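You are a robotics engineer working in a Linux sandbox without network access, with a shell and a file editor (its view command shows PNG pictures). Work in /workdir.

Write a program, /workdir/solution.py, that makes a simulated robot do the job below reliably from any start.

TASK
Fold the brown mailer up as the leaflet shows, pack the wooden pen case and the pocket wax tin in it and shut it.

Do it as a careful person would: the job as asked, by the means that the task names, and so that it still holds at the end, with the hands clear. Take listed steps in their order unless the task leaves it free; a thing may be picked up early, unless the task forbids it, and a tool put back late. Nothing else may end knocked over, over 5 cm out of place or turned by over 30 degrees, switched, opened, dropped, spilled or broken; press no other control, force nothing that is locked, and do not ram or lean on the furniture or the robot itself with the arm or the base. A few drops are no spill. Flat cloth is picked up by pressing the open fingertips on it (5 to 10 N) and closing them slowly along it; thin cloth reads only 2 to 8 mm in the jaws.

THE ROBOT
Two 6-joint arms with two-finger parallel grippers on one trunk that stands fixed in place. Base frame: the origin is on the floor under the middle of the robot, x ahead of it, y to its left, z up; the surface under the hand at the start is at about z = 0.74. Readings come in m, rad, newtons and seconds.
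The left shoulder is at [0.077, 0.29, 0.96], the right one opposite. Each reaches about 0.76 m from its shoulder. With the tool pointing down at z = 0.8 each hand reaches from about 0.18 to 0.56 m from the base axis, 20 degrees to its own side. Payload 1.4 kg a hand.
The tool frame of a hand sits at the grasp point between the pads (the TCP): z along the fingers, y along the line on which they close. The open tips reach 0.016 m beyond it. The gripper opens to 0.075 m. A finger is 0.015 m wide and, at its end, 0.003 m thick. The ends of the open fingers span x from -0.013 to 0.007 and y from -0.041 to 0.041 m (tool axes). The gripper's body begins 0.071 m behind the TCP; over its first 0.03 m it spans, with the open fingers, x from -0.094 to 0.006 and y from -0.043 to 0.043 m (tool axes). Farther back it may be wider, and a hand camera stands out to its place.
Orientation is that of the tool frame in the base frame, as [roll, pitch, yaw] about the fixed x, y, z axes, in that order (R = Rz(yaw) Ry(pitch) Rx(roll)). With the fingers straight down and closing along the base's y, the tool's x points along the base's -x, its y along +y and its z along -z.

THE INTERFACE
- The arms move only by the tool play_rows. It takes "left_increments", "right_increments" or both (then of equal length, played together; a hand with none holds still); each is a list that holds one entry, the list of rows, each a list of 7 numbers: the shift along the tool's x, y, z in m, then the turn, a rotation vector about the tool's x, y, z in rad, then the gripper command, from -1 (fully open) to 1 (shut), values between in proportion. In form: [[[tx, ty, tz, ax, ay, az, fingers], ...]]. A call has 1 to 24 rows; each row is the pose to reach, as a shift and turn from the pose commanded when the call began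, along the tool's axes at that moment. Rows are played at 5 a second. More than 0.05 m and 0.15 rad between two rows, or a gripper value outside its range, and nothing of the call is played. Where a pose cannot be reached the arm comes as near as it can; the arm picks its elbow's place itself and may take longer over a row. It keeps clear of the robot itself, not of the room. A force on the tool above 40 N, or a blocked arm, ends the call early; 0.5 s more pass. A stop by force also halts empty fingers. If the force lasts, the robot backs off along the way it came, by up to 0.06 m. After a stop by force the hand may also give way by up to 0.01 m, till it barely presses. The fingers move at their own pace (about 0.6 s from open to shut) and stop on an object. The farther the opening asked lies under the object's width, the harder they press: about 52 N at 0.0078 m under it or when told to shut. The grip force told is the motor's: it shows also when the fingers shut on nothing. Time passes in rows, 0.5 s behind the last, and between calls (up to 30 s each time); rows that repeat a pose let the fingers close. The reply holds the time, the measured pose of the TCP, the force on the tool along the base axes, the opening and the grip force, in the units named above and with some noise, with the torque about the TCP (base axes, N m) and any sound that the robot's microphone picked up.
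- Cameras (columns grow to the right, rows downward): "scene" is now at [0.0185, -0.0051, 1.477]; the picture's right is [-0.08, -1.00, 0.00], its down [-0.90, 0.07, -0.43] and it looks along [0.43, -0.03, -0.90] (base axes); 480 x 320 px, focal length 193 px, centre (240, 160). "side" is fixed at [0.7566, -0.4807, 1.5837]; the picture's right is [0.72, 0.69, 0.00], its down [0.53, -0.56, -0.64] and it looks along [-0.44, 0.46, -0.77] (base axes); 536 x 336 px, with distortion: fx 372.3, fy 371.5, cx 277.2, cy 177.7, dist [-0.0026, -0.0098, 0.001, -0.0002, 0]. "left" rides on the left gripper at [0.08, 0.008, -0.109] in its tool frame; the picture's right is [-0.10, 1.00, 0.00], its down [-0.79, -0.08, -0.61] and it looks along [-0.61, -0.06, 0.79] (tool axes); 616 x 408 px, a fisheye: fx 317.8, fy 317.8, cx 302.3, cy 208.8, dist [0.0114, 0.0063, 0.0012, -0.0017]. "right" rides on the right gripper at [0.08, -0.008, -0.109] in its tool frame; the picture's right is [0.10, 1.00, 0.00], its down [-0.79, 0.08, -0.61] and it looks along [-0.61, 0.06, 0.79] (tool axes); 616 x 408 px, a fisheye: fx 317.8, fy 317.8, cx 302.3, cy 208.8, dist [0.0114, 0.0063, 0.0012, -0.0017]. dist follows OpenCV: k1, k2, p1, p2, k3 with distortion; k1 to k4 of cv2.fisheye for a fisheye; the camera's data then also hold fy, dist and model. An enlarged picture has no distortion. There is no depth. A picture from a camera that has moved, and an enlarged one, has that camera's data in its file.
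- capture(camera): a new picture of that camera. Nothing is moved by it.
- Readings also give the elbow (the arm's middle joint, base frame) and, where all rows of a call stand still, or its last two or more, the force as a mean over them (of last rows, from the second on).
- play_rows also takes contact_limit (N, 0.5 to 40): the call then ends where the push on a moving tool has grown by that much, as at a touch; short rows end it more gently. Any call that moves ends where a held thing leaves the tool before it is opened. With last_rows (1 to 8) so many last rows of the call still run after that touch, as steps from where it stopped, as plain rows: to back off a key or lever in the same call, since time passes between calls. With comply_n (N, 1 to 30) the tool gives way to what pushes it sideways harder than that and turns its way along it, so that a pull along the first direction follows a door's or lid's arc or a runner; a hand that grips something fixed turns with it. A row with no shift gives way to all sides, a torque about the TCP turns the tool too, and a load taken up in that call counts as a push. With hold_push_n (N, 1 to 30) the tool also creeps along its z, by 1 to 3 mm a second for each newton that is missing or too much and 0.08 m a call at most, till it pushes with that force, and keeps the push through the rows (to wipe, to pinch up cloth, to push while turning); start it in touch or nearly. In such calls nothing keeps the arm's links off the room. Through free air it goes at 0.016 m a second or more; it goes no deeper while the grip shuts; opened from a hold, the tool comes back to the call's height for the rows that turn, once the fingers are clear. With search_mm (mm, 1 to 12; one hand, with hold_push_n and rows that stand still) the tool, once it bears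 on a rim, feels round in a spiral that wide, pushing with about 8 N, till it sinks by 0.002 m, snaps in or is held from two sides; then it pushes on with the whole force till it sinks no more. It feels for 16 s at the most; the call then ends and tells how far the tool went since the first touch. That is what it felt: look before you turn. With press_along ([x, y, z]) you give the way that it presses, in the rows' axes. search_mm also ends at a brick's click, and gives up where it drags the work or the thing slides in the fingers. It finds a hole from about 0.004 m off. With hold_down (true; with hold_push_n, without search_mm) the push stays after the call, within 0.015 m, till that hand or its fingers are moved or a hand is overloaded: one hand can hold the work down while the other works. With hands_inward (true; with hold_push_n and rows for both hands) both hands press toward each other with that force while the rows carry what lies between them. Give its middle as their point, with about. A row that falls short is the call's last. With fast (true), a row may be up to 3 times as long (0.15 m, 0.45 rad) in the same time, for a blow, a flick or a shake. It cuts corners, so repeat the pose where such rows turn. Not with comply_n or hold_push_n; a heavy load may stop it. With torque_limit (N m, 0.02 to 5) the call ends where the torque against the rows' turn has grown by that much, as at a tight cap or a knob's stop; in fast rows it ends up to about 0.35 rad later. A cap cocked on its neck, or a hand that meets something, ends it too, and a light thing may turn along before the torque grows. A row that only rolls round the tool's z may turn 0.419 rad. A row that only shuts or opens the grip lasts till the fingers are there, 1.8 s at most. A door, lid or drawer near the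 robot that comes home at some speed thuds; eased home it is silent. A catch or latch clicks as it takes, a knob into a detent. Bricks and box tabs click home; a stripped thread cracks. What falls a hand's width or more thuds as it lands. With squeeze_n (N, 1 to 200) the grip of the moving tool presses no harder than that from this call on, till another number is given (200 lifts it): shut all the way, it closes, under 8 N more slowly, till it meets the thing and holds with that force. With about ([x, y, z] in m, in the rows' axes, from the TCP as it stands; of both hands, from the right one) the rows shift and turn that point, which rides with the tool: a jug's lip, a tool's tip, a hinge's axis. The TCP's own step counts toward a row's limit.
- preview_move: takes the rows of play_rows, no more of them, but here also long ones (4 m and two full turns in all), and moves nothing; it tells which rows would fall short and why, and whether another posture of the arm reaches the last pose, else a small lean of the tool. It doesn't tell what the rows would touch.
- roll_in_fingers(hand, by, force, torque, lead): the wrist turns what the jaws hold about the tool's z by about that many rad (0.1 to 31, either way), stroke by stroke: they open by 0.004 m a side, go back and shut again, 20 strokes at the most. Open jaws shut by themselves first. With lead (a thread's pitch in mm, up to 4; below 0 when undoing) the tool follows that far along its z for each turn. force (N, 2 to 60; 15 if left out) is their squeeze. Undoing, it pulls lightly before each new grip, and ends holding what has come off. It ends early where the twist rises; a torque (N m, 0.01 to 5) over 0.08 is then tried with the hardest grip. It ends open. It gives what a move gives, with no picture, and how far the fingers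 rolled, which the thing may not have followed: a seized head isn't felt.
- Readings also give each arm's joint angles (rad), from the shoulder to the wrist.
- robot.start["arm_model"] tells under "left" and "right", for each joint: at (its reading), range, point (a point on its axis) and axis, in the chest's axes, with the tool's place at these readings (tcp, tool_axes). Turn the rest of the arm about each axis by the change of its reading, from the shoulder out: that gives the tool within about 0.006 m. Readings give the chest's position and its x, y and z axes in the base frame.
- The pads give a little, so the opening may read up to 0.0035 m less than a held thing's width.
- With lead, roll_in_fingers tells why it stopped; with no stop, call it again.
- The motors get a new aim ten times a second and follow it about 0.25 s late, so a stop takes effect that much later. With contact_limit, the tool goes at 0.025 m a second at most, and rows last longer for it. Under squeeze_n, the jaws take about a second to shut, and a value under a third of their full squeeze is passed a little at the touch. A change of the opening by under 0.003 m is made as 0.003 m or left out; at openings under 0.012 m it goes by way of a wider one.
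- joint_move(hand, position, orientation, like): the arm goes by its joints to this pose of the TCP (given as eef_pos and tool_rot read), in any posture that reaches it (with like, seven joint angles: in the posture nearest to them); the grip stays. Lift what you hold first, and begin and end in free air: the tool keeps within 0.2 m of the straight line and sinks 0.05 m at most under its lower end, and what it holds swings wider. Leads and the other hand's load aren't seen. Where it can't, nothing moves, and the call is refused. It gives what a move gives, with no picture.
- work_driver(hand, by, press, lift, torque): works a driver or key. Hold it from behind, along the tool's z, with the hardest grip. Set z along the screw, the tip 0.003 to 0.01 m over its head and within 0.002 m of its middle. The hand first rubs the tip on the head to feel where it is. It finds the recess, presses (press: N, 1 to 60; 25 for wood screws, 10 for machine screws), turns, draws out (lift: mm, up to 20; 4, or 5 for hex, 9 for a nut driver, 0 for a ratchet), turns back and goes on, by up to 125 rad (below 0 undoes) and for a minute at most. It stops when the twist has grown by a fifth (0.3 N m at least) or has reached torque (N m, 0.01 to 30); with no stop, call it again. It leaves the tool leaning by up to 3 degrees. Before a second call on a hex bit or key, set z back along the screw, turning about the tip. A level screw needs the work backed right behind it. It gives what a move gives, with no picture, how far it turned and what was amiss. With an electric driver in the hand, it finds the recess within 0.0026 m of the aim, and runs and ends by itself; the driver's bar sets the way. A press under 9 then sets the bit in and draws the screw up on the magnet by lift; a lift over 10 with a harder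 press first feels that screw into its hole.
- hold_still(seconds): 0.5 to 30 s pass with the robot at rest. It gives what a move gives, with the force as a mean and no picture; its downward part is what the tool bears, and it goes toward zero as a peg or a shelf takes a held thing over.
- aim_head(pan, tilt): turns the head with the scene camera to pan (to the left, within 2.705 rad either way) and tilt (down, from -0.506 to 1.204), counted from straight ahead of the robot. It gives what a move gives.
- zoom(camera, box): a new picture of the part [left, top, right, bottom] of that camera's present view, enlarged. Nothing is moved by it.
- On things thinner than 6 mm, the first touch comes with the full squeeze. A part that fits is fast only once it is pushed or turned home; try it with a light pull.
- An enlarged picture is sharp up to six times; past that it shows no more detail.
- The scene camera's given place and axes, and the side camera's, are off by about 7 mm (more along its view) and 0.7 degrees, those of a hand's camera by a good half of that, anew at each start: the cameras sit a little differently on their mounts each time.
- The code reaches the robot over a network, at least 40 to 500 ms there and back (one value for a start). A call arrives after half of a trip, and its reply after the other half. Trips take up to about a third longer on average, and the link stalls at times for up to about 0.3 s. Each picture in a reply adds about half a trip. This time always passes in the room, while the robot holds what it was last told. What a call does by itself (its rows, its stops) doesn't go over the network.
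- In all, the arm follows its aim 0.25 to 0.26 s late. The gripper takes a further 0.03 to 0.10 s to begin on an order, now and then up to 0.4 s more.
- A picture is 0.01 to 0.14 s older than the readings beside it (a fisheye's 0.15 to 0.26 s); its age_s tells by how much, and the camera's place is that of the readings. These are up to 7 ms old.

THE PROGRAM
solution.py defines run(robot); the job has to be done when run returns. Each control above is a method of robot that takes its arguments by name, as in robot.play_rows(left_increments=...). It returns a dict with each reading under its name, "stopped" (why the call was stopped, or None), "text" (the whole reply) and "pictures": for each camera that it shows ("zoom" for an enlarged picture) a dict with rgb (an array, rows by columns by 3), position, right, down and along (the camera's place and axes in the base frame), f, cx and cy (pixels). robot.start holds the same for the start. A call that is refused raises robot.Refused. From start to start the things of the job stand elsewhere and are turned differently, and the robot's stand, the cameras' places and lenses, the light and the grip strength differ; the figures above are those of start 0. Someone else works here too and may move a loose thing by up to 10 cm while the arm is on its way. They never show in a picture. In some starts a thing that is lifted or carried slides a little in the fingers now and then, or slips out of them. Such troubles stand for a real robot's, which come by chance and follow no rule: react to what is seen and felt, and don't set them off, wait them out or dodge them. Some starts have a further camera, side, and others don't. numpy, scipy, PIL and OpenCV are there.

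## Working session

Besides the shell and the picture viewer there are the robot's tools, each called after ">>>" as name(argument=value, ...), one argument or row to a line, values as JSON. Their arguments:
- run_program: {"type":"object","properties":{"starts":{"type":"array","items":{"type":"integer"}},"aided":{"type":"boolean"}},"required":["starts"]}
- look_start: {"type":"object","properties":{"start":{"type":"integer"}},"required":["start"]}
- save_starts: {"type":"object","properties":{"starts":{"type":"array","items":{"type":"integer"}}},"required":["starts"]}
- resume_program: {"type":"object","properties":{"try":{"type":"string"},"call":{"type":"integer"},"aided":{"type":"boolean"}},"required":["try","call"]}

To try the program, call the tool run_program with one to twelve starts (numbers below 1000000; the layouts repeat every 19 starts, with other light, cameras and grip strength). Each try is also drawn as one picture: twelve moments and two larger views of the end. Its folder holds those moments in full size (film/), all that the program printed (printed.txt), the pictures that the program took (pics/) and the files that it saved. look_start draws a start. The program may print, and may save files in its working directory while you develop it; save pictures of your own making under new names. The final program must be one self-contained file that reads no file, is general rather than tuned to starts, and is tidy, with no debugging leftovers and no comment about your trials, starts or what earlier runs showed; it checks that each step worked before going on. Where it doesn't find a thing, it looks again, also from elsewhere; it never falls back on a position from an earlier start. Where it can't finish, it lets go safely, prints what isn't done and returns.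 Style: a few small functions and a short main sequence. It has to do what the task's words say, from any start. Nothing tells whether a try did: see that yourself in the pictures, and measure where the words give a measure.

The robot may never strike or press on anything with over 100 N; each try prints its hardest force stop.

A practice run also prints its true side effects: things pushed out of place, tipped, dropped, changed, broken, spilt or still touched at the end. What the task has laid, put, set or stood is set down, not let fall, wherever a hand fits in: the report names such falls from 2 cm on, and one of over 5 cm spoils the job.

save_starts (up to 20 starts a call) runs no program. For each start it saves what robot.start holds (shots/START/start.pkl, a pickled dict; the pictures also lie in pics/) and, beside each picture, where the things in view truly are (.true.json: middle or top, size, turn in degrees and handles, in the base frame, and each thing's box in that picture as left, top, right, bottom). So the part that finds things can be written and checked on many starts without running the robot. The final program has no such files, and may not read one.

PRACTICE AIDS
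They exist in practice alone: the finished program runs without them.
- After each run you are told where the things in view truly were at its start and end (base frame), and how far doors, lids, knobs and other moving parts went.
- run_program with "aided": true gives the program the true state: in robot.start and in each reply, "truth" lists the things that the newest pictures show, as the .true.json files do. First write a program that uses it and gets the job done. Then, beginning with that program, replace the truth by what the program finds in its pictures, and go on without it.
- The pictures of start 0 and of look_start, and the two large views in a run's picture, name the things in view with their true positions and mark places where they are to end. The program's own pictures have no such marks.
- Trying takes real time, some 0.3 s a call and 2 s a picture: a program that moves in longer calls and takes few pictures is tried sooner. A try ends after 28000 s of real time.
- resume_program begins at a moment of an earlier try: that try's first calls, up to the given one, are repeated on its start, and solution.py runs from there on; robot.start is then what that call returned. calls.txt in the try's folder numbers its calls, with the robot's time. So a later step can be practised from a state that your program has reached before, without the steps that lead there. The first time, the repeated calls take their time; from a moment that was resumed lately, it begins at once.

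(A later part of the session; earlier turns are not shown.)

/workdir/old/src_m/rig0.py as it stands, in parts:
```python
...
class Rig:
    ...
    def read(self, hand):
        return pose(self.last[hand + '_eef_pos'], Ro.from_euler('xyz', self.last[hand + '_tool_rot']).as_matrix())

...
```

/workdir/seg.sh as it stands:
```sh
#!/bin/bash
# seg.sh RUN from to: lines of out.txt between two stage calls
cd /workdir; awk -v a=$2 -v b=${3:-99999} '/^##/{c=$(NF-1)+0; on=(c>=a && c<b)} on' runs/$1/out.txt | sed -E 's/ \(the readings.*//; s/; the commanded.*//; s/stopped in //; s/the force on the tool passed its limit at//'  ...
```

>>> run_program(
  starts=[38,39,40,42,43,45,47,48],
  aided=true,
)

```text
start 38: the program ran to its end; ended at 1578 s after 718 calls; force stops 0; side effects: none; picture: runs/088_start38/film.png
truly, at the start (base frame, m): brown mailer middle [0.368, -0.059, 0.741], turned 118.0 degrees; wooden pen case middle [0.342, -0.305, 0.749], turned 48.0 degrees; brown mailer inside top [0.365, -0.061, 0.743], turned 118.0 degrees; pocket wax tin middle [0.373, 0.333, 0.749], turned -54.0 degrees; brown mailer left back ear middle [0.351, -0.208, 0.741], turned to 0.0 degrees (shut 90.0, open 0.0); brown mailer right inner wall middle [0.274, 0.116, 0.741], turned to 0.0 degrees (shut 90.0, open 0.0); brown mailer right wall top middle [0.289, 0.087, 0.741], turned to 0.0 degrees (shut 90.0, open 0.0); brown mailer right outer wall middle [0.306, 0.057, 0.741], turned to -0.0 degrees (shut 90.0, open 0.0); brown mailer left lid wing middle [0.268, -0.241, 0.741], turned to 0.0 degrees (shut 90.0, open 0.0); brown mailer right front ear middle [0.386, 0.091, 0.741], turned to -0.0 degrees (shut 90.0, open 0.0); brown mailer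 left outer wall middle [0.431, -0.174, 0.741], turned to -0.0 degrees (shut 90.0, open 0.0); brown mailer left wall top middle [0.447, -0.204, 0.741], turned to 0.0 degrees (shut 90.0, open 0.0); brown mailer back wall middle [0.291, -0.101, 0.741], turned to -0.0 degrees (shut 90.0, open 0.0); brown mailer left inner wall middle [0.463, -0.233, 0.741], turned to 0.0 degrees (shut 90.0, open 0.0); brown mailer right back ear middle [0.233, 0.008, 0.741], turned to 0.0 degrees (shut 90.0, open 0.0); brown mailer lid middle [0.215, -0.142, 0.741], turned to -0.0 degrees (shut 90.0, open 0.0)
truly, at the end (base frame, m): brown mailer middle [0.401, 0.0, 0.741], turned -92.0 degrees; wooden pen case middle [0.439, -0.001, 0.752], turned 88.0 degrees; brown mailer inside top [0.405, -0.001, 0.743], turned -92.0 degrees; pocket wax tin middle [0.383, 0.002, 0.752], turned 120.0 degrees; brown mailer left wall top middle [0.404, 0.097, 0.802], turned to 92.3 degrees (shut 90.0, open 0.0); brown mailer left front ear middle [0.372, 0.098, 0.771], turned to 89.5 degrees (shut 90.0, open 0.0); brown mailer right wall top middle [0.398, -0.098, 0.802], turned to 92.0 degrees (shut 90.0, open 0.0); brown mailer left outer wall middle [0.404, 0.101, 0.772], turned to 89.6 degrees (shut 90.0, open 0.0); brown mailer right outer wall middle [0.398, -0.101, 0.772], turned to 89.6 degrees (shut 90.0, open 0.0); brown mailer left inner wall middle [0.404, 0.093, 0.772], turned to 87.1 degrees (shut 90.0, open 0.0); brown mailer left lid wing middle [0.404, 0.085, 0.78], turned to 101.6 degrees (shut 90.0, open 0.0); brown mailer right inner wall middle [0.398, -0.094, 0.772], turned to 87.3 degrees (shut 90.0, open 0.0); brown mailer right lid wing middle [0.398, -0.087, 0.779], turned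 to 96.9 degrees (shut 90.0, open 0.0); brown mailer left back ear middle [0.436, 0.096, 0.77], turned to 89.5 degrees (shut 90.0, open 0.0); brown mailer right back ear middle [0.429, -0.099, 0.77], turned to 89.5 degrees (shut 90.0, open 0.0)
truly, parts that move: brown mailer left back ear turns from 90 (shut) to 0 (open) degrees: 0 at the start, -21.7 to 151.1 on the way, 89.5 at the end; brown mailer right inner wall turns from 90 (shut) to 0 (open) degrees: 0 at the start, 0 to 110 on the way, 87.3 at the end; brown mailer right wall top turns from 90 (shut) to 0 (open) degrees: 0 at the start, 0 to 99.6 on the way, 92 at the end; brown mailer right outer wall turns from 90 (shut) to 0 (open) degrees: -0 at the start, -0 to 90.4 on the way, 89.6 at the end; brown mailer left lid wing turns from 90 (shut) to 0 (open) degrees: 0 at the start, -7.5 to 172 on the way, 101.6 at the end; brown mailer right front ear turns from 90 (shut) to 0 (open) degrees: -0 at the start, -32.7 to 151.9 on the way, 89.5 at the end; brown mailer left outer wall turns from 90 (shut) to 0 (open) degrees: -0 at the start, -0 to 90.4 on the way, 89.6 at the end; brown mailer left wall top turns from 90 (shut) to 0 (open) degrees: 0 at the start, 0 to 98 on the way, 92.3 at the end

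start 39: the program ran to its end; ended at 899 s after 413 calls; force stops 0; side effects: none; picture: runs/088_start39/film.png
truly, at the start (base frame, m): brown mailer middle [0.46, -0.001, 0.741], turned -90.0 degrees; wooden pen case middle [0.541, -0.45, 0.749], turned -139.0 degrees; brown mailer inside top [0.464, -0.001, 0.743], turned -90.0 degrees; pocket wax tin middle [0.59, 0.239, 0.749], turned 50.0 degrees; brown mailer right front ear middle [0.374, -0.125, 0.741], turned to -0.0 degrees (shut 90.0, open 0.0); brown mailer right inner wall middle [0.46, -0.2, 0.741], turned to 0.0 degrees (shut 90.0, open 0.0); brown mailer right wall top middle [0.46, -0.167, 0.741], turned to 0.0 degrees (shut 90.0, open 0.0); brown mailer right outer wall middle [0.46, -0.133, 0.741], turned to -0.0 degrees (shut 90.0, open 0.0); brown mailer front wall middle [0.372, -0.002, 0.741], turned to 0.0 degrees (shut 90.0, open 0.0); brown mailer right back ear middle [0.547, -0.124, 0.741], turned to 0.0 degrees (shut 90.0, open 0.0); brown mailer back wall middle [0.548, -0.001, 0.741], turned to -0.0 degrees (shut 90.0, open 0.0); brown mailer left inner wall middle [0.46, 0.197, 0.741], turned to 0.0 degrees (shut 90.0, open 0.0); brown mailer right lid wing middle [0.635, -0.113, 0.741], turned to 0.0 degrees (shut 90.0, open 0.0); brown mailer left front ear middle [0.373, 0.121, 0.741], turned to -0.0 degrees (shut 90.0, open 0.0); brown mailer left wall top middle [0.46, 0.164, 0.741], turned to 0.0 degrees (shut 90.0, open 0.0); brown mailer left outer wall middle [0.46, 0.13, 0.741], turned to -0.0 degrees (shut 90.0, open 0.0)
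truly, at the end (base frame, m): brown mailer middle [0.37, -0.05, 0.742], turned -179.0 degrees; wooden pen case middle [0.541, -0.45, 0.749], turned -139.0 degrees; brown mailer inside top [0.37, -0.054, 0.743], turned -179.0 degrees; pocket wax tin middle [0.402, 0.446, 0.749], turned 4.0 degrees; brown mailer tuck flap middle [0.373, -0.284, 0.79], turned to 66.6 degrees (shut 90.0, open 0.0); brown mailer right lid wing middle [0.26, -0.226, 0.753], turned to 0.3 degrees (shut 90.0, open 0.0); brown mailer lid middle [0.372, -0.224, 0.753], turned to 11.6 degrees (shut 90.0, open 0.0); brown mailer right back ear middle [0.248, -0.138, 0.742], turned to 0.0 degrees (shut 90.0, open 0.0); brown mailer left lid wing middle [0.484, -0.223, 0.753], turned to 0.2 degrees (shut 90.0, open 0.0); brown mailer back wall middle [0.371, -0.139, 0.742], turned to -0.2 degrees (shut 90.0, open 0.0); brown mailer left back ear middle [0.494, -0.136, 0.742], turned to 0.0 degrees (shut 90.0, open 0.0); brown mailer right outer wall middle [0.239, -0.052, 0.741], turned to -0.6 degrees (shut 90.0, open 0.0); brown mailer right wall top middle [0.205, -0.052, 0.741], turned to -0.1 degrees (shut 90.0, open 0.0); brown mailer right inner wall middle [0.171, -0.053, 0.74], turned to 0.0 degrees (shut 90.0, open 0.0); brown mailer right front ear middle [0.247, 0.02, 0.767], turned to -11.4 degrees (shut 90.0, open 0.0)
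truly, parts that move: brown mailer right front ear turns from 90 (shut) to 0 (open) degrees: -0 at the start, -27.9 to -0 on the way, -11.4 at the end; brown mailer right inner wall turns from 90 (shut) to 0 (open) degrees: 0 at the start, 0 to 0.1 on the way, 0 at the end; brown mailer right wall top turns from 90 (shut) to 0 (open) degrees: 0 at the start, -0.1 to 0 on the way, -0.1 at the end; brown mailer right outer wall turns from 90 (shut) to 0 (open) degrees: -0 at the start, -0.6 to 0.1 on the way, -0.6 at the end; brown mailer front wall turns from 90 (shut) to 0 (open) degrees: 0 at the start, 0 to 147.3 on the way, 70.8 at the end; brown mailer right back ear turns from 90 (shut) to 0 (open) degrees: 0 at the start, 0 to 0.1 on the way, 0 at the end; brown mailer back wall turns from 90 (shut) to 0 (open) degrees: -0 at the start, -0.3 to -0 on the way, -0.2 at the end; brown mailer left inner wall turns from 90 (shut) to 0 (open) degrees: 0 at the start, 0 to 0 on the way, 0 at the end

start 40: the program ran to its end; ended at 1354 s after 699 calls; force stops 0; side effects: none; picture: runs/088_start40/film.png
truly, at the start (base frame, m): brown mailer middle [0.32, -0.012, 0.741], turned -112.0 degrees; wooden pen case middle [0.464, -0.359, 0.749], turned -121.0 degrees; brown mailer inside top [0.323, -0.013, 0.743], turned -112.0 degrees; pocket wax tin middle [0.36, 0.274, 0.749], turned -146.0 degrees; brown mailer right back ear middle [0.353, -0.158, 0.741], turned to 0.0 degrees (shut 90.0, open 0.0); brown mailer right lid wing middle [0.439, -0.182, 0.741], turned to 0.0 degrees (shut 90.0, open 0.0); brown mailer right wall top middle [0.257, -0.165, 0.741], turned to 0.0 degrees (shut 90.0, open 0.0); brown mailer right inner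 wall middle [0.245, -0.196, 0.741], turned to 0.0 degrees (shut 90.0, open 0.0); brown mailer right outer wall middle [0.27, -0.134, 0.741], turned to -0.0 degrees (shut 90.0, open 0.0); brown mailer left front ear middle [0.286, 0.135, 0.741], turned to -0.0 degrees (shut 90.0, open 0.0); brown mailer back wall middle [0.401, -0.045, 0.741], turned to -0.0 degrees (shut 90.0, open 0.0); brown mailer lid middle [0.481, -0.078, 0.741], turned to -0.0 degrees (shut 90.0, open 0.0); brown mailer front wall middle [0.239, 0.021, 0.741], turned to 0.0 degrees (shut 90.0, open 0.0); brown mailer left outer wall middle [0.37, 0.11, 0.741], turned to -0.0 degrees (shut 90.0, open 0.0); brown mailer left wall top middle [0.382, 0.141, 0.741], turned to 0.0 degrees (shut 90.0, open 0.0); brown mailer right front ear middle [0.193, -0.093, 0.741], turned to -0.0 degrees (shut 90.0, open 0.0)
truly, at the end (base frame, m): brown mailer middle [0.403, -0.007, 0.741], turned -91.0 degrees; wooden pen case middle [0.44, -0.001, 0.752], turned -91.0 degrees; brown mailer inside top [0.407, -0.007, 0.743], turned -91.0 degrees; pocket wax tin middle [0.393, -0.009, 0.752], turned -161.0 degrees; brown mailer right wall top middle [0.401, -0.105, 0.802], turned to 92.3 degrees (shut 90.0, open 0.0); brown mailer left wall top middle [0.405, 0.09, 0.802], turned to 92.5 degrees (shut 90.0, open 0.0); brown mailer right front ear middle [0.369, -0.104, 0.771], turned to 89.5 degrees (shut 90.0, open 0.0); brown mailer left front ear middle [0.373, 0.091, 0.771], turned to 89.5 degrees (shut 90.0, open 0.0); brown mailer right outer wall middle [0.401, -0.108, 0.772], turned to 89.6 degrees (shut 90.0, open 0.0); brown mailer left outer wall middle [0.405, 0.094, 0.772], turned to 89.6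 degrees (shut 90.0, open 0.0); brown mailer right inner wall middle [0.401, -0.101, 0.772], turned to 87.0 degrees (shut 90.0, open 0.0); brown mailer left inner wall middle [0.405, 0.086, 0.772], turned to 86.9 degrees (shut 90.0, open 0.0); brown mailer right lid wing middle [0.402, -0.095, 0.778], turned to 96.0 degrees (shut 90.0, open 0.0); brown mailer left lid wing middle [0.406, 0.08, 0.778], turned to 96.2 degrees (shut 90.0, open 0.0); brown mailer right back ear middle [0.433, -0.106, 0.77], turned to 89.5 degrees (shut 90.0, open 0.0); brown mailer left back ear middle [0.437, 0.09, 0.77], turned to 89.5 degrees (shut 90.0, open 0.0)
truly, parts that move: brown mailer right back ear turns from 90 (shut) to 0 (open) degrees: 0 at the start, -25.8 to 149.4 on the way, 89.5 at the end; brown mailer right lid wing turns from 90 (shut) to 0 (open) degrees: 0 at the start, 0 to 172 on the way, 96 at the end; brown mailer right wall top turns from 90 (shut) to 0 (open) degrees: 0 at the start, 0 to 98.7 on the way, 92.3 at the end; brown mailer right inner wall turns from 90 (shut) to 0 (open) degrees: 0 at the start, 0 to 110.3 on the way, 87 at the end; brown mailer right outer wall turns from 90 (shut) to 0 (open) degrees: -0 at the start, -0 to 90.4 on the way, 89.6 at the end; brown mailer left front ear turns from 90 (shut) to 0 (open) degrees: -0 at the start, -23.8 to 148.5 on the way, 89.5 at the end; brown mailer back wall turns from 90 (shut) to 0 (open) degrees: -0 at the start, -0.1 to 145.6 on the way, 90.9 at the end; brown mailer lid turns from 90 (shut) to 0 (open) degrees: -0 at the start, -46.4 to 91.5 on the way, 91.5 at the end

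start 42: the program ran to its end; ended at 1321 s after 657 calls; force stops 0; side effects: none; picture: runs/088_start42/film.png
truly, at the start (base frame, m): brown mailer middle [0.319, -0.026, 0.741], turned -118.0 degrees; wooden pen case middle [0.489, -0.323, 0.749], turned 89.0 degrees; brown mailer inside top [0.323, -0.028, 0.743], turned -118.0 degrees; pocket wax tin middle [0.215, 0.151, 0.749], turned 122.0 degrees; brown mailer front wall middle [0.242, 0.016, 0.741], turned to 0.0 degrees (shut 90.0, open 0.0); brown mailer left front ear middle [0.3, 0.123, 0.741], turned to -0.0 degrees (shut 90.0, open 0.0); brown mailer left outer wall middle [0.381, 0.09, 0.741], turned to -0.0 degrees (shut 90.0, open 0.0); brown mailer left wall top middle [0.397, 0.12, 0.741], turned to 0.0 degrees (shut 90.0, open 0.0); brown mailer right front ear middle [0.185, -0.093, 0.741], turned to -0.0 degrees (shut 90.0, open 0.0); brown mailer left inner wall middle [0.413, 0.149, 0.741], turned to 0.0 degrees (shut 90.0, open 0.0); brown mailer back wall middle [0.397, -0.067, 0.741], turned to -0.0 degrees (shut 90.0, open 0.0); brown mailer left back ear middle [0.453, 0.042, 0.741], turned to 0.0 degrees (shut 90.0, open 0.0); brown mailer right outer wall middle [0.257, -0.142, 0.741], turned to -0.0 degrees (shut 90.0, open 0.0); brown mailer right wall top middle [0.241, -0.172, 0.741], turned to 0.0 degrees (shut 90.0, open 0.0); brown mailer right back ear middle [0.338, -0.175, 0.741], turned to 0.0 degrees (shut 90.0, open 0.0); brown mailer right inner wall middle [0.225, -0.201, 0.741], turned to 0.0 degrees (shut 90.0, open 0.0)
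truly, at the end (base frame, m): brown mailer middle [0.401, 0.021, 0.741], turned -89.0 degrees; wooden pen case middle [0.437, 0.025, 0.752], turned -89.0 degrees; brown mailer inside top [0.405, 0.021, 0.743], turned -89.0 degrees; pocket wax tin middle [0.389, 0.02, 0.752], turned -89.0 degrees; brown mailer left wall top middle [0.399, 0.119, 0.803], turned to 89.6 degrees (shut 90.0, open 0.0); brown mailer left front ear middle [0.366, 0.118, 0.771], turned to 89.5 degrees (shut 90.0, open 0.0); brown mailer left outer wall middle [0.399, 0.122, 0.772], turned to 89.5 degrees (shut 90.0, open 0.0); brown mailer right wall top middle [0.403, -0.076, 0.802], turned to 92.3 degrees (shut 90.0, open 0.0); brown mailer right front ear middle [0.371, -0.077, 0.771], turned to 89.5 degrees (shut 90.0, open 0.0); brown mailer left inner wall middle [0.399, 0.115, 0.773], turned to 89.8 degrees (shut 90.0, open 0.0); brown mailer left lid wing middle [0.4, 0.108, 0.778], turned to 95.8 degrees (shut 90.0, open 0.0); brown mailer right outer wall middle [0.403, -0.08, 0.772], turned to 89.6 degrees (shut 90.0, open 0.0); brown mailer left back ear middle [0.43, 0.12, 0.77], turned to 89.5 degrees (shut 90.0, open 0.0); brown mailer right inner wall middle [0.403, -0.073, 0.772], turned to 87.0 degrees (shut 90.0, open 0.0); brown mailer right lid wing middle [0.404, -0.066, 0.778], turned to 96.1 degrees (shut 90.0, open 0.0); brown mailer right back ear middle [0.435, -0.076, 0.77], turned to 89.5 degrees (shut 90.0, open 0.0)
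truly, parts that move: brown mailer front wall turns from 90 (shut) to 0 (open) degrees: 0 at the start, 0 to 145.4 on the way, 89.4 at the end; brown mailer left front ear turns from 90 (shut) to 0 (open) degrees: -0 at the start, -25.4 to 150.1 on the way, 89.5 at the end; brown mailer left outer wall turns from 90 (shut) to 0 (open) degrees: -0 at the start, -0 to 90.4 on the way, 89.5 at the end; brown mailer left wall top turns from 90 (shut) to 0 (open) degrees: 0 at the start, 0 to 92.8 on the way, 89.6 at the end; brown mailer right front ear turns from 90 (shut) to 0 (open) degrees: -0 at the start, -25.4 to 152.3 on the way, 89.5 at the end; brown mailer left inner wall turns from 90 (shut) to 0 (open) degrees: 0 at the start, 0 to 110.3 on the way, 89.8 at the end; brown mailer back wall turns from 90 (shut) to 0 (open) degrees: -0 at the start, -0.2 to 143.8 on the way, 90.9 at the end; brown mailer left back ear turns from 90 (shut) to 0 (open) degrees: 0 at the start, -21.5 to 148.9 on the way, 89.5 at the end

start 43: the program ran to its end; ended at 1140 s after 653 calls; force stops 1, the hardest at 40 N; side effects: none; picture: runs/088_start43/film.png
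truly, at the start (base frame, m): brown mailer middle [0.304, 0.071, 0.741], turned -81.0 degrees; wooden pen case middle [0.396, -0.252, 0.749], turned 43.0 degrees; brown mailer inside top [0.308, 0.072, 0.743], turned -81.0 degrees; pocket wax tin middle [0.427, 0.306, 0.749], turned -113.0 degrees; brown mailer right wall top middle [0.33, -0.092, 0.741], turned to 0.0 degrees (shut 90.0, open 0.0); brown mailer right inner wall middle [0.335, -0.125, 0.741], turned to 0.0 degrees (shut 90.0, open 0.0); brown mailer left back ear middle [0.37, 0.206, 0.741], turned to 0.0 degrees (shut 90.0, open 0.0); brown mailer right outer wall middle [0.325, -0.059, 0.741], turned to -0.0 degrees (shut 90.0, open 0.0); brown mailer left outer wall middle [0.283, 0.201, 0.741], turned to -0.0 degrees (shut 90.0, open 0.0); brown mailer left wall top middle [0.277, 0.234, 0.741], turned to 0.0 degrees (shut 90.0, open 0.0); brown mailer right front ear middle [0.238, -0.064, 0.741], turned to -0.0 degrees (shut 90.0, open 0.0); brown mailer left inner wall middle [0.272, 0.267, 0.741], turned to 0.0 degrees (shut 90.0, open 0.0); brown mailer right back ear middle [0.409, -0.037, 0.741], turned to 0.0 degrees (shut 90.0, open 0.0); brown mailer left lid wing middle [0.459, 0.209, 0.741], turned to 0.0 degrees (shut 90.0, open 0.0); brown mailer back wall middle [0.391, 0.085, 0.741], turned to -0.0 degrees (shut 90.0, open 0.0); brown mailer left front ear middle [0.199, 0.178, 0.741], turned to -0.0 degrees (shut 90.0, open 0.0)
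truly, at the end (base frame, m): brown mailer middle [0.4, -0.005, 0.742], turned -89.0 degrees; wooden pen case middle [0.446, -0.396, 0.758], turned -3.0 degrees; brown mailer inside top [0.404, -0.005, 0.743], turned -89.0 degrees; pocket wax tin middle [0.423, 0.441, 0.749], turned -115.0 degrees; brown mailer right lid wing middle [0.468, -0.116, 0.859], turned to -1.2 degrees (shut 90.0, open 0.0); brown mailer right wall top middle [0.402, -0.103, 0.802], turned to 94.9 degrees (shut 90.0, open 0.0); brown mailer right front ear middle [0.37, -0.103, 0.771], turned to 89.5 degrees (shut 90.0, open 0.0); brown mailer right outer wall middle [0.402, -0.106, 0.772], turned to 89.6 degrees (shut 90.0, open 0.0); brown mailer left lid wing middle [0.463, 0.108, 0.859], turned to 1.4 degrees (shut 90.0, open 0.0); brown mailer left wall top middle [0.398, 0.093, 0.803], turned to 87.0 degrees (shut 90.0, open 0.0); brown mailer right inner wall middle [0.402, -0.1, 0.772], turned to 85.5 degrees (shut 90.0, open 0.0); brown mailer left front ear middle [0.366, 0.092, 0.771], turned to 89.5 degrees (shut 90.0, open 0.0); brown mailer right back ear middle [0.434, -0.102, 0.771], turned to 89.5 degrees (shut 90.0, open 0.0); brown mailer left outer wall middle [0.398, 0.096, 0.772], turned to 89.5 degrees (shut 90.0, open 0.0); brown mailer left inner wall middle [0.398, 0.089, 0.773], turned to 92.4 degrees (shut 90.0, open 0.0); brown mailer left back ear middle [0.431, 0.093, 0.771], turned to 89.5 degrees (shut 90.0, open 0.0)
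truly, parts that move: brown mailer right wall top turns from 90 (shut) to 0 (open) degrees: 0 at the start, 0 to 98.6 on the way, 94.9 at the end; brown mailer right inner wall turns from 90 (shut) to 0 (open) degrees: 0 at the start, 0 to 109 on the way, 85.5 at the end; brown mailer left back ear turns from 90 (shut) to 0 (open) degrees: 0 at the start, -10.9 to 152 on the way, 89.5 at the end; brown mailer right outer wall turns from 90 (shut) to 0 (open) degrees: -0 at the start, -0 to 90.4 on the way, 89.6 at the end; brown mailer left outer wall turns from 90 (shut) to 0 (open) degrees: -0 at the start, -0 to 91.3 on the way, 89.5 at the end; brown mailer left wall top turns from 90 (shut) to 0 (open) degrees: 0 at the start, -1 to 89.1 on the way, 87 at the end; brown mailer right front ear turns from 90 (shut) to 0 (open) degrees: -0 at the start, -18.2 to 150.1 on the way, 89.5 at the end; brown mailer left inner wall turns from 90 (shut) to 0 (open) degrees: 0 at the start, -0.7 to 114.8 on the way, 92.4 at the end

start 45: the program ran to its end; ended at 1356 s after 692 calls; force stops 0; side effects: none; picture: runs/088_start45/film.png
truly, at the start (base frame, m): brown mailer middle [0.389, 0.054, 0.741], turned -110.0 degrees; wooden pen case middle [0.513, -0.333, 0.749], turned 112.0 degrees; brown mailer inside top [0.393, 0.053, 0.743], turned -110.0 degrees; pocket wax tin middle [0.412, 0.376, 0.749], turned 33.0 degrees; brown mailer right inner wall middle [0.323, -0.133, 0.741], turned to 0.0 degrees (shut 90.0, open 0.0); brown mailer right wall top middle [0.334, -0.102, 0.741], turned to 0.0 degrees (shut 90.0, open 0.0); brown mailer right outer wall middle [0.345, -0.07, 0.741], turned to -0.0 degrees (shut 90.0, open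 0.0); brown mailer right front ear middle [0.267, -0.033, 0.741], turned to -0.0 degrees (shut 90.0, open 0.0); brown mailer right back ear middle [0.43, -0.091, 0.741], turned to 0.0 degrees (shut 90.0, open 0.0); brown mailer front wall middle [0.307, 0.083, 0.741], turned to 0.0 degrees (shut 90.0, open 0.0); brown mailer left front ear middle [0.349, 0.199, 0.741], turned to -0.0 degrees (shut 90.0, open 0.0); brown mailer right lid wing middle [0.517, -0.11, 0.741], turned to 0.0 degrees (shut 90.0, open 0.0); brown mailer back wall middle [0.472, 0.025, 0.741], turned to -0.0 degrees (shut 90.0, open 0.0); brown mailer left outer wall middle [0.433, 0.178, 0.741], turned to -0.0 degrees (shut 90.0, open 0.0); brown mailer left wall top middle [0.444, 0.21, 0.741], turned to 0.0 degrees (shut 90.0, open 0.0); brown mailer left inner wall middle [0.456, 0.241, 0.741], turned to 0.0 degrees (shut 90.0, open 0.0)
truly, at the end (base frame, m): brown mailer middle [0.412, 0.007, 0.741], turned -86.0 degrees; wooden pen case middle [0.449, 0.016, 0.752], turned -86.0 degrees; brown mailer inside top [0.416, 0.007, 0.743], turned -86.0 degrees; pocket wax tin middle [0.395, 0.009, 0.752], turned -114.0 degrees; brown mailer left wall top middle [0.406, 0.105, 0.803], turned to 87.8 degrees (shut 90.0, open 0.0); brown mailer left front ear middle [0.374, 0.103, 0.771], turned to 89.5 degrees (shut 90.0, open 0.0); brown mailer right wall top middle [0.418, -0.09, 0.802], turned to 92.3 degrees (shut 90.0, open 0.0); brown mailer right front ear middle [0.386, -0.092, 0.771], turned to 89.5 degrees (shut 90.0, open 0.0); brown mailer left outer wall middle [0.406, 0.108, 0.772], turned to 89.5 degrees (shut 90.0, open 0.0); brown mailer left inner wall middle [0.406,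 0.101, 0.773], turned to 91.5 degrees (shut 90.0, open 0.0); brown mailer right outer wall middle [0.418, -0.094, 0.772], turned to 89.6 degrees (shut 90.0, open 0.0); brown mailer left lid wing middle [0.407, 0.09, 0.781], turned to 107.2 degrees (shut 90.0, open 0.0); brown mailer right inner wall middle [0.418, -0.086, 0.772], turned to 87.0 degrees (shut 90.0, open 0.0); brown mailer right lid wing middle [0.417, -0.08, 0.78], turned to 95.6 degrees (shut 90.0, open 0.0); brown mailer left back ear middle [0.438, 0.107, 0.77], turned to 89.5 degrees (shut 90.0, open 0.0); brown mailer right back ear middle [0.449, -0.088, 0.77], turned to 89.5 degrees (shut 90.0, open 0.0)
truly, parts that move: brown mailer right inner wall turns from 90 (shut) to 0 (open) degrees: 0 at the start, 0 to 108.3 on the way, 87 at the end; brown mailer right wall top turns from 90 (shut) to 0 (open) degrees: 0 at the start, 0 to 99.1 on the way, 92.3 at the end; brown mailer right outer wall turns from 90 (shut) to 0 (open) degrees: -0 at the start, -0 to 90.4 on the way, 89.6 at the end; brown mailer right front ear turns from 90 (shut) to 0 (open) degrees: -0 at the start, -32.7 to 152.8 on the way, 89.5 at the end; brown mailer right back ear turns from 90 (shut) to 0 (open) degrees: 0 at the start, -16.8 to 152.2 on the way, 89.5 at the end; brown mailer front wall turns from 90 (shut) to 0 (open) degrees: 0 at the start, 0 to 148 on the way, 89.1 at the end; brown mailer left front ear turns from 90 (shut) to 0 (open) degrees: -0 at the start, -32.7 to 149.6 on the way, 89.5 at the end; brown mailer right lid wing turns from 90 (shut) to 0 (open) degrees: 0 at the start, 0 to 172 on the way, 95.6 at the end

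start 47: the program ran to its end; ended at 1354 s after 681 calls; force stops 0; side effects: none; picture: runs/088_start47/film.png
truly, at the start (base frame, m): brown mailer middle [0.466, 0.034, 0.741], turned -60.0 degrees; wooden pen case middle [0.515, -0.293, 0.749], turned 63.0 degrees; brown mailer inside top [0.47, 0.036, 0.743], turned -60.0 degrees; pocket wax tin middle [0.484, 0.287, 0.749], turned -41.0 degrees; brown mailer left inner wall middle [0.367, 0.206, 0.741], turned to 0.0 degrees (shut 90.0, open 0.0); brown mailer left wall top middle [0.384, 0.177, 0.741], turned to 0.0 degrees (shut 90.0, open 0.0); brown mailer left outer wall middle [0.401, 0.148, 0.741], turned to -0.0 degrees (shut 90.0, open 0.0); brown mailer left back ear middle [0.48, 0.183, 0.741], turned to 0.0 degrees (shut 90.0, open 0.0)
truly, at the end (base frame, m): brown mailer middle [0.399, -0.001, 0.741], turned -91.0 degrees; wooden pen case middle [0.436, 0.007, 0.752], turned 90.0 degrees; brown mailer inside top [0.403, -0.001, 0.743], turned -91.0 degrees; pocket wax tin middle [0.385, 0.003, 0.752], turned -40.0 degrees; brown mailer right wall top middle [0.397, -0.099, 0.802], turned to 92.6 degrees (shut 90.0, open 0.0); brown mailer right front ear middle [0.365, -0.098, 0.771], turned to 89.5 degrees (shut 90.0, open 0.0); brown mailer left wall top middle [0.4, 0.097, 0.802], turned to 92.0 degrees (shut 90.0, open 0.0); brown mailer right outer wall middle [0.397, -0.102, 0.772], turned to 89.6 degrees (shut 90.0, open 0.0); brown mailer left front ear middle [0.368, 0.097, 0.771], turned to 89.5 degrees (shut 90.0, open 0.0); brown mailer right inner wall middle [0.397, -0.095, 0.772], turned to 86.8 degrees (shut 90.0, open 0.0); brown mailer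 right lid wing middle [0.398, -0.088, 0.778], turned to 95.9 degrees (shut 90.0, open 0.0); brown mailer left outer wall middle [0.4, 0.1, 0.772], turned to 89.6 degrees (shut 90.0, open 0.0); brown mailer right back ear middle [0.429, -0.099, 0.77], turned to 89.5 degrees (shut 90.0, open 0.0); brown mailer left inner wall middle [0.4, 0.093, 0.772], turned to 87.4 degrees (shut 90.0, open 0.0); brown mailer left lid wing middle [0.4, 0.086, 0.778], turned to 95.3 degrees (shut 90.0, open 0.0); brown mailer left back ear middle [0.431, 0.096, 0.77], turned to 89.5 degrees (shut 90.0, open 0.0)
truly, parts that move: brown mailer left inner wall turns from 90 (shut) to 0 (open) degrees: 0 at the start, 0 to 110.1 on the way, 87.4 at the end; brown mailer left wall top turns from 90 (shut) to 0 (open) degrees: 0 at the start, 0 to 97.9 on the way, 92 at the end; brown mailer left outer wall turns from 90 (shut) to 0 (open) degrees: -0 at the start, -0 to 90.4 on the way, 89.6 at the end; brown mailer left back ear turns from 90 (shut) to 0 (open) degrees: 0 at the start, -28.1 to 149.8 on the way, 89.5 at the end; brown mailer left front ear turns from 90 (shut) to 0 (open) degrees: -0 at the start, -27.7 to 148.9 on the way, 89.5 at the end; brown mailer right front ear turns from 90 (shut) to 0 (open) degrees: -0 at the start, -27.7 to 152 on the way, 89.5 at the end; brown mailer left lid wing turns from 90 (shut) to 0 (open) degrees: 0 at the start, 0 to 172 on the way, 95.3 at the end; brown mailer front wall turns from 90 (shut) to 0 (open) degrees: 0 at the start, 0 to 146.3 on the way, 89.3 at the end

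start 48: the program ran to its end; ended at 1640 s after 850 calls; force stops 1, the hardest at 41 N; side effects: none; picture: runs/088_start48/film.png
truly, at the start (base frame, m): brown mailer middle [0.33, -0.075, 0.741], turned -65.0 degrees; wooden pen case middle [0.548, -0.292, 0.749], turned 152.0 degrees; brown mailer inside top [0.334, -0.073, 0.743], turned -65.0 degrees; pocket wax tin middle [0.385, 0.184, 0.749], turned 154.0 degrees; brown mailer right front ear middle [0.304, -0.223, 0.741], turned to -0.0 degrees (shut 90.0, open 0.0); brown mailer right inner wall middle [0.415, -0.254, 0.741], turned to 0.0 degrees (shut 90.0, open 0.0); brown mailer right wall top middle [0.401, -0.224, 0.741], turned to 0.0 degrees (shut 90.0, open 0.0); brown mailer left inner wall middle [0.245, 0.105, 0.741], turned to 0.0 degrees (shut 90.0, open 0.0); brown mailer right outer wall middle [0.386, -0.194, 0.741], turned to -0.0 degrees (shut 90.0, open 0.0); brown mailer left wall top middle [0.259, 0.075, 0.741], turned to 0.0 degrees (shut 90.0, open 0.0); brown mailer left back ear middle [0.356, 0.073, 0.741], turned to 0.0 degrees (shut 90.0, open 0.0); brown mailer left lid wing middle [0.44, 0.102, 0.741], turned to 0.0 degrees (shut 90.0, open 0.0); brown mailer front wall middle [0.251, -0.112, 0.741], turned to 0.0 degrees (shut 90.0, open 0.0)
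truly, at the end (base frame, m): brown mailer middle [0.401, 0.017, 0.741], turned -91.0 degrees; wooden pen case middle [0.433, 0.019, 0.752], turned -90.0 degrees; brown mailer inside top [0.405, 0.017, 0.743], turned -91.0 degrees; pocket wax tin middle [0.389, 0.015, 0.752], turned 85.0 degrees; brown mailer left wall top middle [0.403, 0.114, 0.802], turned to 92.0 degrees (shut 90.0, open 0.0); brown mailer left front ear middle [0.371, 0.115, 0.771], turned to 89.5 degrees (shut 90.0, open 0.0); brown mailer right wall top middle [0.398, -0.081, 0.803], turned to 88.0 degrees (shut 90.0, open 0.0); brown mailer left outer wall middle [0.403, 0.118, 0.772], turned to 89.6 degrees (shut 90.0, open 0.0); brown mailer right front ear middle [0.366, -0.08, 0.771], turned to 89.5 degrees (shut 90.0, open 0.0); brown mailer left inner wall middle [0.403, 0.111, 0.772], turned to 87.3 degrees (shut 90.0, open 0.0); brown mailer right outer wall middle [0.398, -0.084, 0.772], turned to 89.5 degrees (shut 90.0, open 0.0); brown mailer left lid wing middle [0.404, 0.104, 0.778], turned to 94.8 degrees (shut 90.0, open 0.0); brown mailer right inner wall middle [0.398, -0.077, 0.773], turned to 91.3 degrees (shut 90.0, open 0.0); brown mailer right lid wing middle [0.4, -0.069, 0.778], turned to 100.9 degrees (shut 90.0, open 0.0); brown mailer left back ear middle [0.435, 0.113, 0.77], turned to 89.5 degrees (shut 90.0, open 0.0); brown mailer right back ear middle [0.43, -0.082, 0.77], turned to 89.5 degrees (shut 90.0, open 0.0)
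truly, parts that move: brown mailer right front ear turns from 90 (shut) to 0 (open) degrees: -0 at the start, -28.1 to 154.7 on the way, 89.5 at the end; brown mailer right inner wall turns from 90 (shut) to 0 (open) degrees: 0 at the start, 0 to 108.5 on the way, 91.3 at the end; brown mailer right wall top turns from 90 (shut) to 0 (open) degrees: 0 at the start, 0 to 99.6 on the way, 88 at the end; brown mailer left inner wall turns from 90 (shut) to 0 (open) degrees: 0 at the start, 0 to 110.7 on the way, 87.3 at the end; brown mailer right outer wall turns from 90 (shut) to 0 (open) degrees: -0 at the start, -0 to 90.4 on the way, 89.5 at the end; brown mailer left wall top turns from 90 (shut) to 0 (open) degrees: 0 at the start, 0 to 94.4 on the way, 92 at the end; brown mailer left back ear turns from 90 (shut) to 0 (open) degrees: 0 at the start, -21.2 to 148.7 on the way, 89.5 at the end; brown mailer left lid wing turns from 90 (shut) to 0 (open) degrees: 0 at the start, -0.1 to 172 on the way, 94.8 at the end
```

```bash
cd /workdir; cat > sum2.sh <<'E'
#!/bin/bash
# only what is out of the ordinary in the last n runs
cd /workdir; for d in $(ls -d runs/* | sort -V | tail -${1:-1}); do python3 - $d <<'P'
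import sys,re,collections
L=open(sys.argv[1]+'/out.txt').read().split('\n'); c=collections.Counter(); notes=[]; cur=''; rolls=[]; last=''
usual={'moving':99,'the left side wall':3,'the right side wall':3,'the left wing':2,'the right wing':2}
for l in L:
    m=re.match(r'## (.*) call (\d+)',l)
    if m:
        cur=m[1]; at=m[2]; c[cur]+=1
        if c[cur]>usual.get(cur,1): notes.append(f'AGAIN {cur}@{at} after [{last}]')
    elif 'LOOK' in l: last=' '.join(l.split()[2:])
    elif re.match(r'\d+ roll',l): roll=l.split()[2]
    elif 'heard: click' in l: rolls.append(roll if 'roll' in dir() else '?')
    elif re.search(r'STOPPED|TROUBLE|UNFIN|Error|File|KEYS|poor fit|meet|at its end|heard',l) and not re.search('left the tool|TROUBLE stopped|stops so far',l):
        notes.append(f'({cur}@{at}) '+re.sub(r' \(the readings.*|; the commanded.*|stopped in |the force on the tool passed its limit at|approached as far.*: row \d+ ','',l)[:130])
    if re.match(r'\d+ item (tin|pen case) 0.[7-9]',l): c[l.split(' 0.')[0].split('item ')[1]+'@']=l.split('in box ')[1].split()[0]
end=[l for l in L if l.startswith(('DONE','UNFIN'))]
st=re.findall(r'\b(?:lid|tuck|lw|rw|lt|rt)[=~]-?\d+',L[-3])
print('==',sys.argv[1][5:],end,' '.join(st),'seen',last,'| moves',c['moving'],'rolls',rolls,'case',c['pen case@'],'tin',c['tin@'],L[-2][10:]); print('  '+'\n  '.join(notes[:14])) if notes else 0
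P
done
E
chmod +x sum2.sh; ./sum2.sh 8
```

```text
== 088_start38 ['DONE'] lw=102 tuck~90 lid~90 lt=92 rt=92 rw=97 seen lid91 tuck90 q84 box-0,-5,-2 | moves 6 rolls ['11', '11'] case -4,37,3 tin -3,-18,3 call 718
  AGAIN the left wing@614 after [lid-20/-24 lw82]
== 088_start39 ['UNFINISHED the back wall'] lid=12 tuck=67 seen lid11 tuck69 box-2,+5,-2 | moves 3 rolls [] case 450,80,0 tin -449,-59,0 call 413
  AGAIN lifting the tuck@148 after [tuck6/20]
  AGAIN lifting the tuck@236 after [front73 lid13 tuck61 box-0,+11,-2]
  AGAIN the back wall@252 after [lid22 tuck68 box+7,+28,-1]
  AGAIN lifting the tuck@277 after [lid11]
  AGAIN the back wall@295 after [lid18 tuck76 box+3,+21,-1]
  AGAIN lifting the tuck@323 after [lid11 tuck67 box-2,+5,-1]
  AGAIN the back wall@341 after [lid21 tuck76 box+5,+20,+1]
  AGAIN lifting the tuck@369 after [lid11 tuck69]
  AGAIN the back wall@388 after [lid16 tuck84 box+3,+24,+2]
  (the back wall@388) UNFINISHED the back wall
== 088_start40 ['DONE'] rt=92 lt=92 rw=96 lw=96 lid~92 tuck~88 seen lid90 tuck89 q89 box+0,-10,-2 | moves 4 rolls ['11', '11'] case -6,37,3 tin 2,-11,3 call 699
  AGAIN lifting the front@175 after [front0/14]
  AGAIN packing the pen case@484 after [box+2,+5,+2]
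== 088_start42 ['DONE'] rt=92 rw=96 lt=90 lid~91 lw=96 tuck~88 seen lid90 tuck89 box-2,-8,-2 | moves 4 rolls ['11', '11'] case -2,37,3 tin 2,-13,3 call 657
  (packing the pen case@449) 464 KEYS {'the right forearm leant on something, up to 5 N': ''}
== 088_start43 ['UNFINISHED packing the pen case'] lt=87 rt=95 lid~-6 tuck~20 seen  | moves 6 rolls ['32', '11'] case 139,316,0 tin -349,179,0 call 653
  (moving@121) 128 STOPPED row 2 (right hand):  40 N
  AGAIN lifting the front@207 after [tuck7]
  AGAIN lifting the front@226 after [front1/16]
  AGAIN lifting the tuck@272 after [front86]
  (packing the pen case@542) TROUBLE the pen case is not in the jaws
  AGAIN packing the pen case@563 after [tuck18]
  (packing the pen case@563) TROUBLE the pen case is no longer where it was
  AGAIN packing the pen case@582 after []
  (packing the pen case@582) TROUBLE the pen case is no longer where it was
  AGAIN packing the pen case@600 after []
  (packing the pen case@600) TROUBLE the pen case is no longer where it was
  AGAIN packing the pen case@619 after []
  (packing the pen case@619) TROUBLE the pen case is no longer where it was
  AGAIN packing the pen case@636 after []
== 088_start45 ['DONE'] lt=88 rt=92 rw=96 lid~89 lw=107 tuck~91 seen lid89 tuck89 | moves 4 rolls ['14', '11'] case -8,37,3 tin -2,-17,3 call 692
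  (setting the pen case aside@47) TROUBLE the pen case is no longer where it was
  AGAIN setting the pen case aside@61 after []
  (packing the pen case@455) 471 KEYS {'the right forearm leant on something, up to 4 N': ''}
  AGAIN the left wing@605 after [lid-22 lw78]
== 088_start47 ['DONE'] lt=92 lw=95 lid~91 rt=93 rw=96 tuck~88 seen lid90 tuck89 box-1,-7,-1 | moves 5 rolls ['11', '8'] case -8,37,3 tin -4,-15,3 call 681
  (packing the tin@495) TROUBLE the tin is not in the jaws
  AGAIN packing the tin@515 after []
== 088_start48 ['DONE'] rt=88 lt=92 lw=95 lid~92 tuck~88 rw=101 seen lid91 tuck89 q86 | moves 7 rolls ['11', '11'] case -4,37,3 tin 2,-14,3 call 850
  (setting the tin aside@77) TROUBLE the tin is not in the jaws
  AGAIN setting the tin aside@96 after []
  AGAIN lifting the front@229 after [front7]
  (the front wall@245) 258 STOPPED row 7 (left hand):  41 N
  AGAIN lifting the front@269 after []
  AGAIN the front wall@285 after [front33]
  AGAIN the right wing@757 after [box-3,+6,+0]
  AGAIN the right wing@780 after [rw59 q90]
  AGAIN the right wing@802 after [lid-22 rw78 box+0,+5,-1]
```

```bash
cd /workdir && ./seg.sh 088_start39 132 295 | cut -c1-125; echo; ./seg.sh 088_start48 195 315 | cut -c1-125
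```

```text
## lifting the tuck call 132 t=205
137 pressed r -9,262,-3 e 6,6,-6 F 4,-1,31 w74 g0  box+0,+1,-0
138 gripped r -10,261,-3 e 6,5,-6 F 3,0,33 w65 g10  box-1,+4,-0
141 lean r -13,250,22 e 2,4,-4 F -4,3,23 w52 g3 tuck=45 box-1,+3,-0
144 open r -18,249,101 e -2,3,6 F -1,1,-3 w62 g0 tuck=20 box+0,+3,-0
148 LOOK tuck6/20   
## lifting the tuck call 148 t=240
154 pressed r -8,260,-3 e 7,4,-6 F 4,-1,33 w74 g0  box+0,+1,-0
155 gripped r -9,260,-3 e 7,4,-6 F 6,0,31 w63 g12  box-1,+5,-0
158 lean r -13,250,21 e 2,3,-4 F -1,3,25 w48 g6 tuck=66 box-0,+4,-0
161 open r -19,249,100 e -4,3,5 F 0,2,-3 w58 g0 tuck=31 box-0,+4,-0
165 LOOK tuck38/31   
## lifting the front call 165 t=277
170 pressed l -30,-95,-2 e 6,-7,-5 F 4,2,33 w75 g0  box+1,+0,+0
171 gripped l -30,-95,-2 e 6,-6,-5 F 4,-2,33 w65 g15  box+0,-2,+0
174 lean l -32,-79,25 e 3,-1,-1 F -3,-2,25 w57 g15 front=43 box+1,-1,+0
177 open l -38,-80,98 e -3,-2,2 F 0,-1,-2 w67 g0 front=16 box+1,-1,+0
181 LOOK front17 tuck38/31   
## the front wall call 181 t=313
189 hold r 5,37,1 e -1,2,-1 F 3,1,23 w0 g42  box+0,+0,+0
195 under l -22,-103,2 e 3,-3,-4 F -4,-5,-4 w0 g42 front=18 box+0,+0,+0
198 bend 9 141 l -17,-21,30 e 8,0,0 F 2,-7,11 w0 g42 rfe=-16 lfe=-16 front=142 box-1,+0,+0
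199 bend 13 144 l -17,-20,29 e 8,2,-2 F -2,-6,13 w0 g42 rfe=-22 lfe=-22 front=145 box-1,+0,+0
200 bend 14 147 l -17,-19,27 e 8,3,-3 F 0,-7,14 w0 g42 rfe=-28 lfe=-28 front=147 box-1,+0,+0
202 dwell l -17,-19,30 e 8,3,-1 F 0,-3,4 w0 g42 rfe=-25 lfe=-25 front=145 box-1,+0,+0
203 out l -24,-89,33 e 1,-2,-4 F 4,1,2 w0 g42 rfe=-12 lfe=-12 front=86 box-1,+0,+0
210 LOOK front88   
## the back wall call 210 t=380
216 hold l -37,-18,0 e 3,-6,-3 F 0,-1,25 w0 g42 front=71 box-1,+1,+0
221 under r 21,262,5 e 1,0,-1 F -4,4,-3 w0 g42  box-1,+1,+0
222 lifted r 23,9,137 e 3,-4,0 F 5,4,1 w0 g42 lid=60 box-1,+0,+0
224 under r 16,103,24 e -4,5,0 F 5,5,4 w0 g42 lid=3 tuck=138 box-1,+0,+0
226 bend 9 162 r 32,23,13 e 12,2,-18 F 6,3,2 w0 g42 lid=19 box-1,+0,+0
228 dwell r 29,22,19 e 9,1,-12 F 0,-1,-3 w0 g42  box-1,+0,+0
229 out r 22,87,37 e 2,0,0 F 1,-1,3 w0 g42 lid=18 tuck=73 box-1,+0,+0
236 LOOK front73 lid13 tuck61  box-0,+11,-2 
## lifting the tuck call 236 t=450
241 pressed r -9,262,-3 e 6,6,-6 F 4,-1,32 w75 g0 lid=12 tuck=59 box-1,+4,-0 tilt12
242 gripped r -9,262,-3 e 6,6,-6 F 5,0,33 w71 g10  box-1,+5,-0 tilt12
245 lean r -14,230,10 e 2,-16,-17 F -2,-1,20 w16 g0 tuck=116 box-1,+6,-0 tilt12
248 open r -16,243,99 e -1,-2,2 F 1,0,-3 w26 g0 lid=22 tuck=73 box+7,+17,+2
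252 LOOK lid22 tuck68  box+7,+28,-1 
## the back wall call 252 t=487
259 hold l -40,-14,0 e 0,-2,-2 F 1,1,24 w0 g42 tuck~69 box-0,+0,+0
262 under r 22,261,5 e 2,-1,-1 F -4,3,-2 w0 g44  box-0,+0,+0
263 lifted r 20,10,135 e 0,-2,-2 F 6,3,-1 w0 g44 lid=28 box-0,+0,+0
265 under r 22,103,22 e 2,6,-3 F 0,4,4 w0 g44 lid=3 tuck=140 box-0,+0,+0
267 bend 9 163 r 28,28,11 e 8,6,-20 F 4,3,1 w0 g44 lid=15 box-0,+0,+0
269 dwell r 26,25,19 e 6,3,-11 F -1,-1,-3 w0 g43  box-0,+0,+0
270 out r 22,87,36 e 2,0,-1 F -1,-1,2 w0 g44 tuck=80 box-0,+0,+0
277 LOOK lid11   
## lifting the tuck call 277 t=557
284 pressed r -9,261,-2 e 7,5,-6 F 3,-3,31 w74 g0 lid=10 tuck=63 box-0,+3,+0 tilt10
285 gripped r -9,261,-3 e 7,5,-6 F 5,-1,31 w68 g10  box-0,+5,+0 tilt9
288 lean r -14,231,10 e 2,-16,-16 F -1,1,22 w18 g0 tuck=116 box-0,+6,+0 tilt9
291 open r -18,242,98 e -2,-4,2 F 0,0,-2 w28 g0 lid=20 tuck=77 box+4,+15,+1
295 LOOK lid18 tuck76  box+3,+21,-1 

## lifting the front call 210 t=312
218 pressed r 30,-92,-3 e -5,-4,-6 F -1,1,32 w75 g0  box-2,+1,+1
219 gripped r 30,-92,-3 e -5,-4,-7 F -4,0,32 w66 g11  box-1,-1,+1
222 lean r 32,-73,18 e -4,5,-8 F 2,0,21 w44 g0 front=10 box-1,-1,+1
225 open r 36,-77,96 e 1,1,0 F -1,-1,-2 w54 g0  box-1,-1,+1
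229 LOOK front7   
## lifting the front call 229 t=350
234 pressed r 29,-94,-3 e -6,-6,-6 F -2,2,30 w75 g0  box-1,+1,+1
235 gripped r 30,-93,-3 e -6,-5,-6 F -4,0,30 w64 g10  box-1,-1,+1
238 lean r 32,-78,22 e -3,0,-3 F 4,-2,23 w56 g13 front=54 box-1,-1,+1
241 open r 39,-80,99 e 4,-2,3 F 0,-1,-2 w66 g0 front=22 box-1,-1,+1
245 LOOK front19   
## the front wall call 245 t=386
251 hold l -4,39,-1 e 2,3,-3 F -3,1,24 w0 g40  box-1,+1,+1
257 under r 23,-100,4 e -2,-1,-2 F 5,-2,-3 w0 g44  box-1,+1,+1
258 STOPPED row 7 (left hand):  41 N
269 LOOK   
## lifting the front call 269 t=432
274 pressed r 30,-94,-3 e -5,-5,-6 F -3,3,32 w75 g0 front=24 box-2,+1,+1
275 gripped r 30,-93,-3 e -5,-4,-7 F -4,0,31 w58 g10  box-1,-3,-0
278 lean r 33,-77,21 e -3,2,-3 F 3,-2,24 w52 g12 front=68 box-1,-3,-0
281 open r 39,-79,96 e 4,0,2 F 1,-1,-3 w62 g0 front=32 box-1,-3,-0
285 LOOK front33   
## the front wall call 285 t=467
291 hold l -5,38,-1 e 1,2,-3 F -1,2,23 w0 g41  box-2,+1,-0
297 under r 23,-100,5 e -2,0,-1 F 4,-2,-5 w0 g39  box-2,+1,-0
300 bend 9 141 r 17,-22,31 e -8,0,0 F -1,-7,11 w0 g40 rfe=-15 front=142 lfe=-15 box-2,+1,-0
301 bend 14 143 r 17,-21,29 e -8,1,-2 F 1,-6,13 w0 g39 rfe=-21 front=145 lfe=-21 box-2,+1,-0
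302 bend 16 146 r 17,-20,27 e -8,2,-4 F -1,-6,15 w0 g39 rfe=-28 front=147 lfe=-28 box-2,+1,-0
304 dwell r 18,-20,31 e -7,1,0 F 0,-3,3 w0 g40 rfe=-26 front=146 lfe=-26 box-2,+1,-0
305 out r 23,-89,34 e -2,-2,-2 F -2,0,3 w0 g39 rfe=-13 front=86 lfe=-13 box-2,+1,-0
312 LOOK front87   
## the back wall call 312 t=530
320 hold r 41,-15,1 e 1,-3,-1 F 0,1,23 w0 g39 front=75 box-1,+0,+0
325 under l -20,265,2 e 0,3,-4 F 4,5,-3 w0 g40 tuck=18 box-1,+0,+0
326 lifted l -25,11,136 e -5,-2,-1 F -5,3,1 w0 g41 back=104 lid=8 box-1,+0,+0
328 under l -22,98,24 e -2,0,-1 F -4,1,3 w0 g41 back=48 lid=1 box-1,+0,+0
330 bend 9 135 l -30,26,33 e -10,4,2 F -5,10,12 w0 g41 back=134 lid=-14 rw=-7 box-1,+0,+0
331 bend 26 145 l -32,21,26 e -12,0,-4 F 0,14,21 w0 g41 rbe=-16 lbe=-16 back=143 lid=-28 rw=-9 box-1,+0,+0
333 dwell l -30,21,28 e -10,-1,-2 F -2,8,9 w0 g41 rbe=-20 lbe=-20 box-1,+0,+0
334 out l -19,88,36 e 1,0,0 F 0,-1,1 w0 g40 rbe=-9 lbe=-9 back=82 lid=-13 tuck=14 rw=-1 box-1,-1,+0
341 LOOK front76 back82 lid-12   
```

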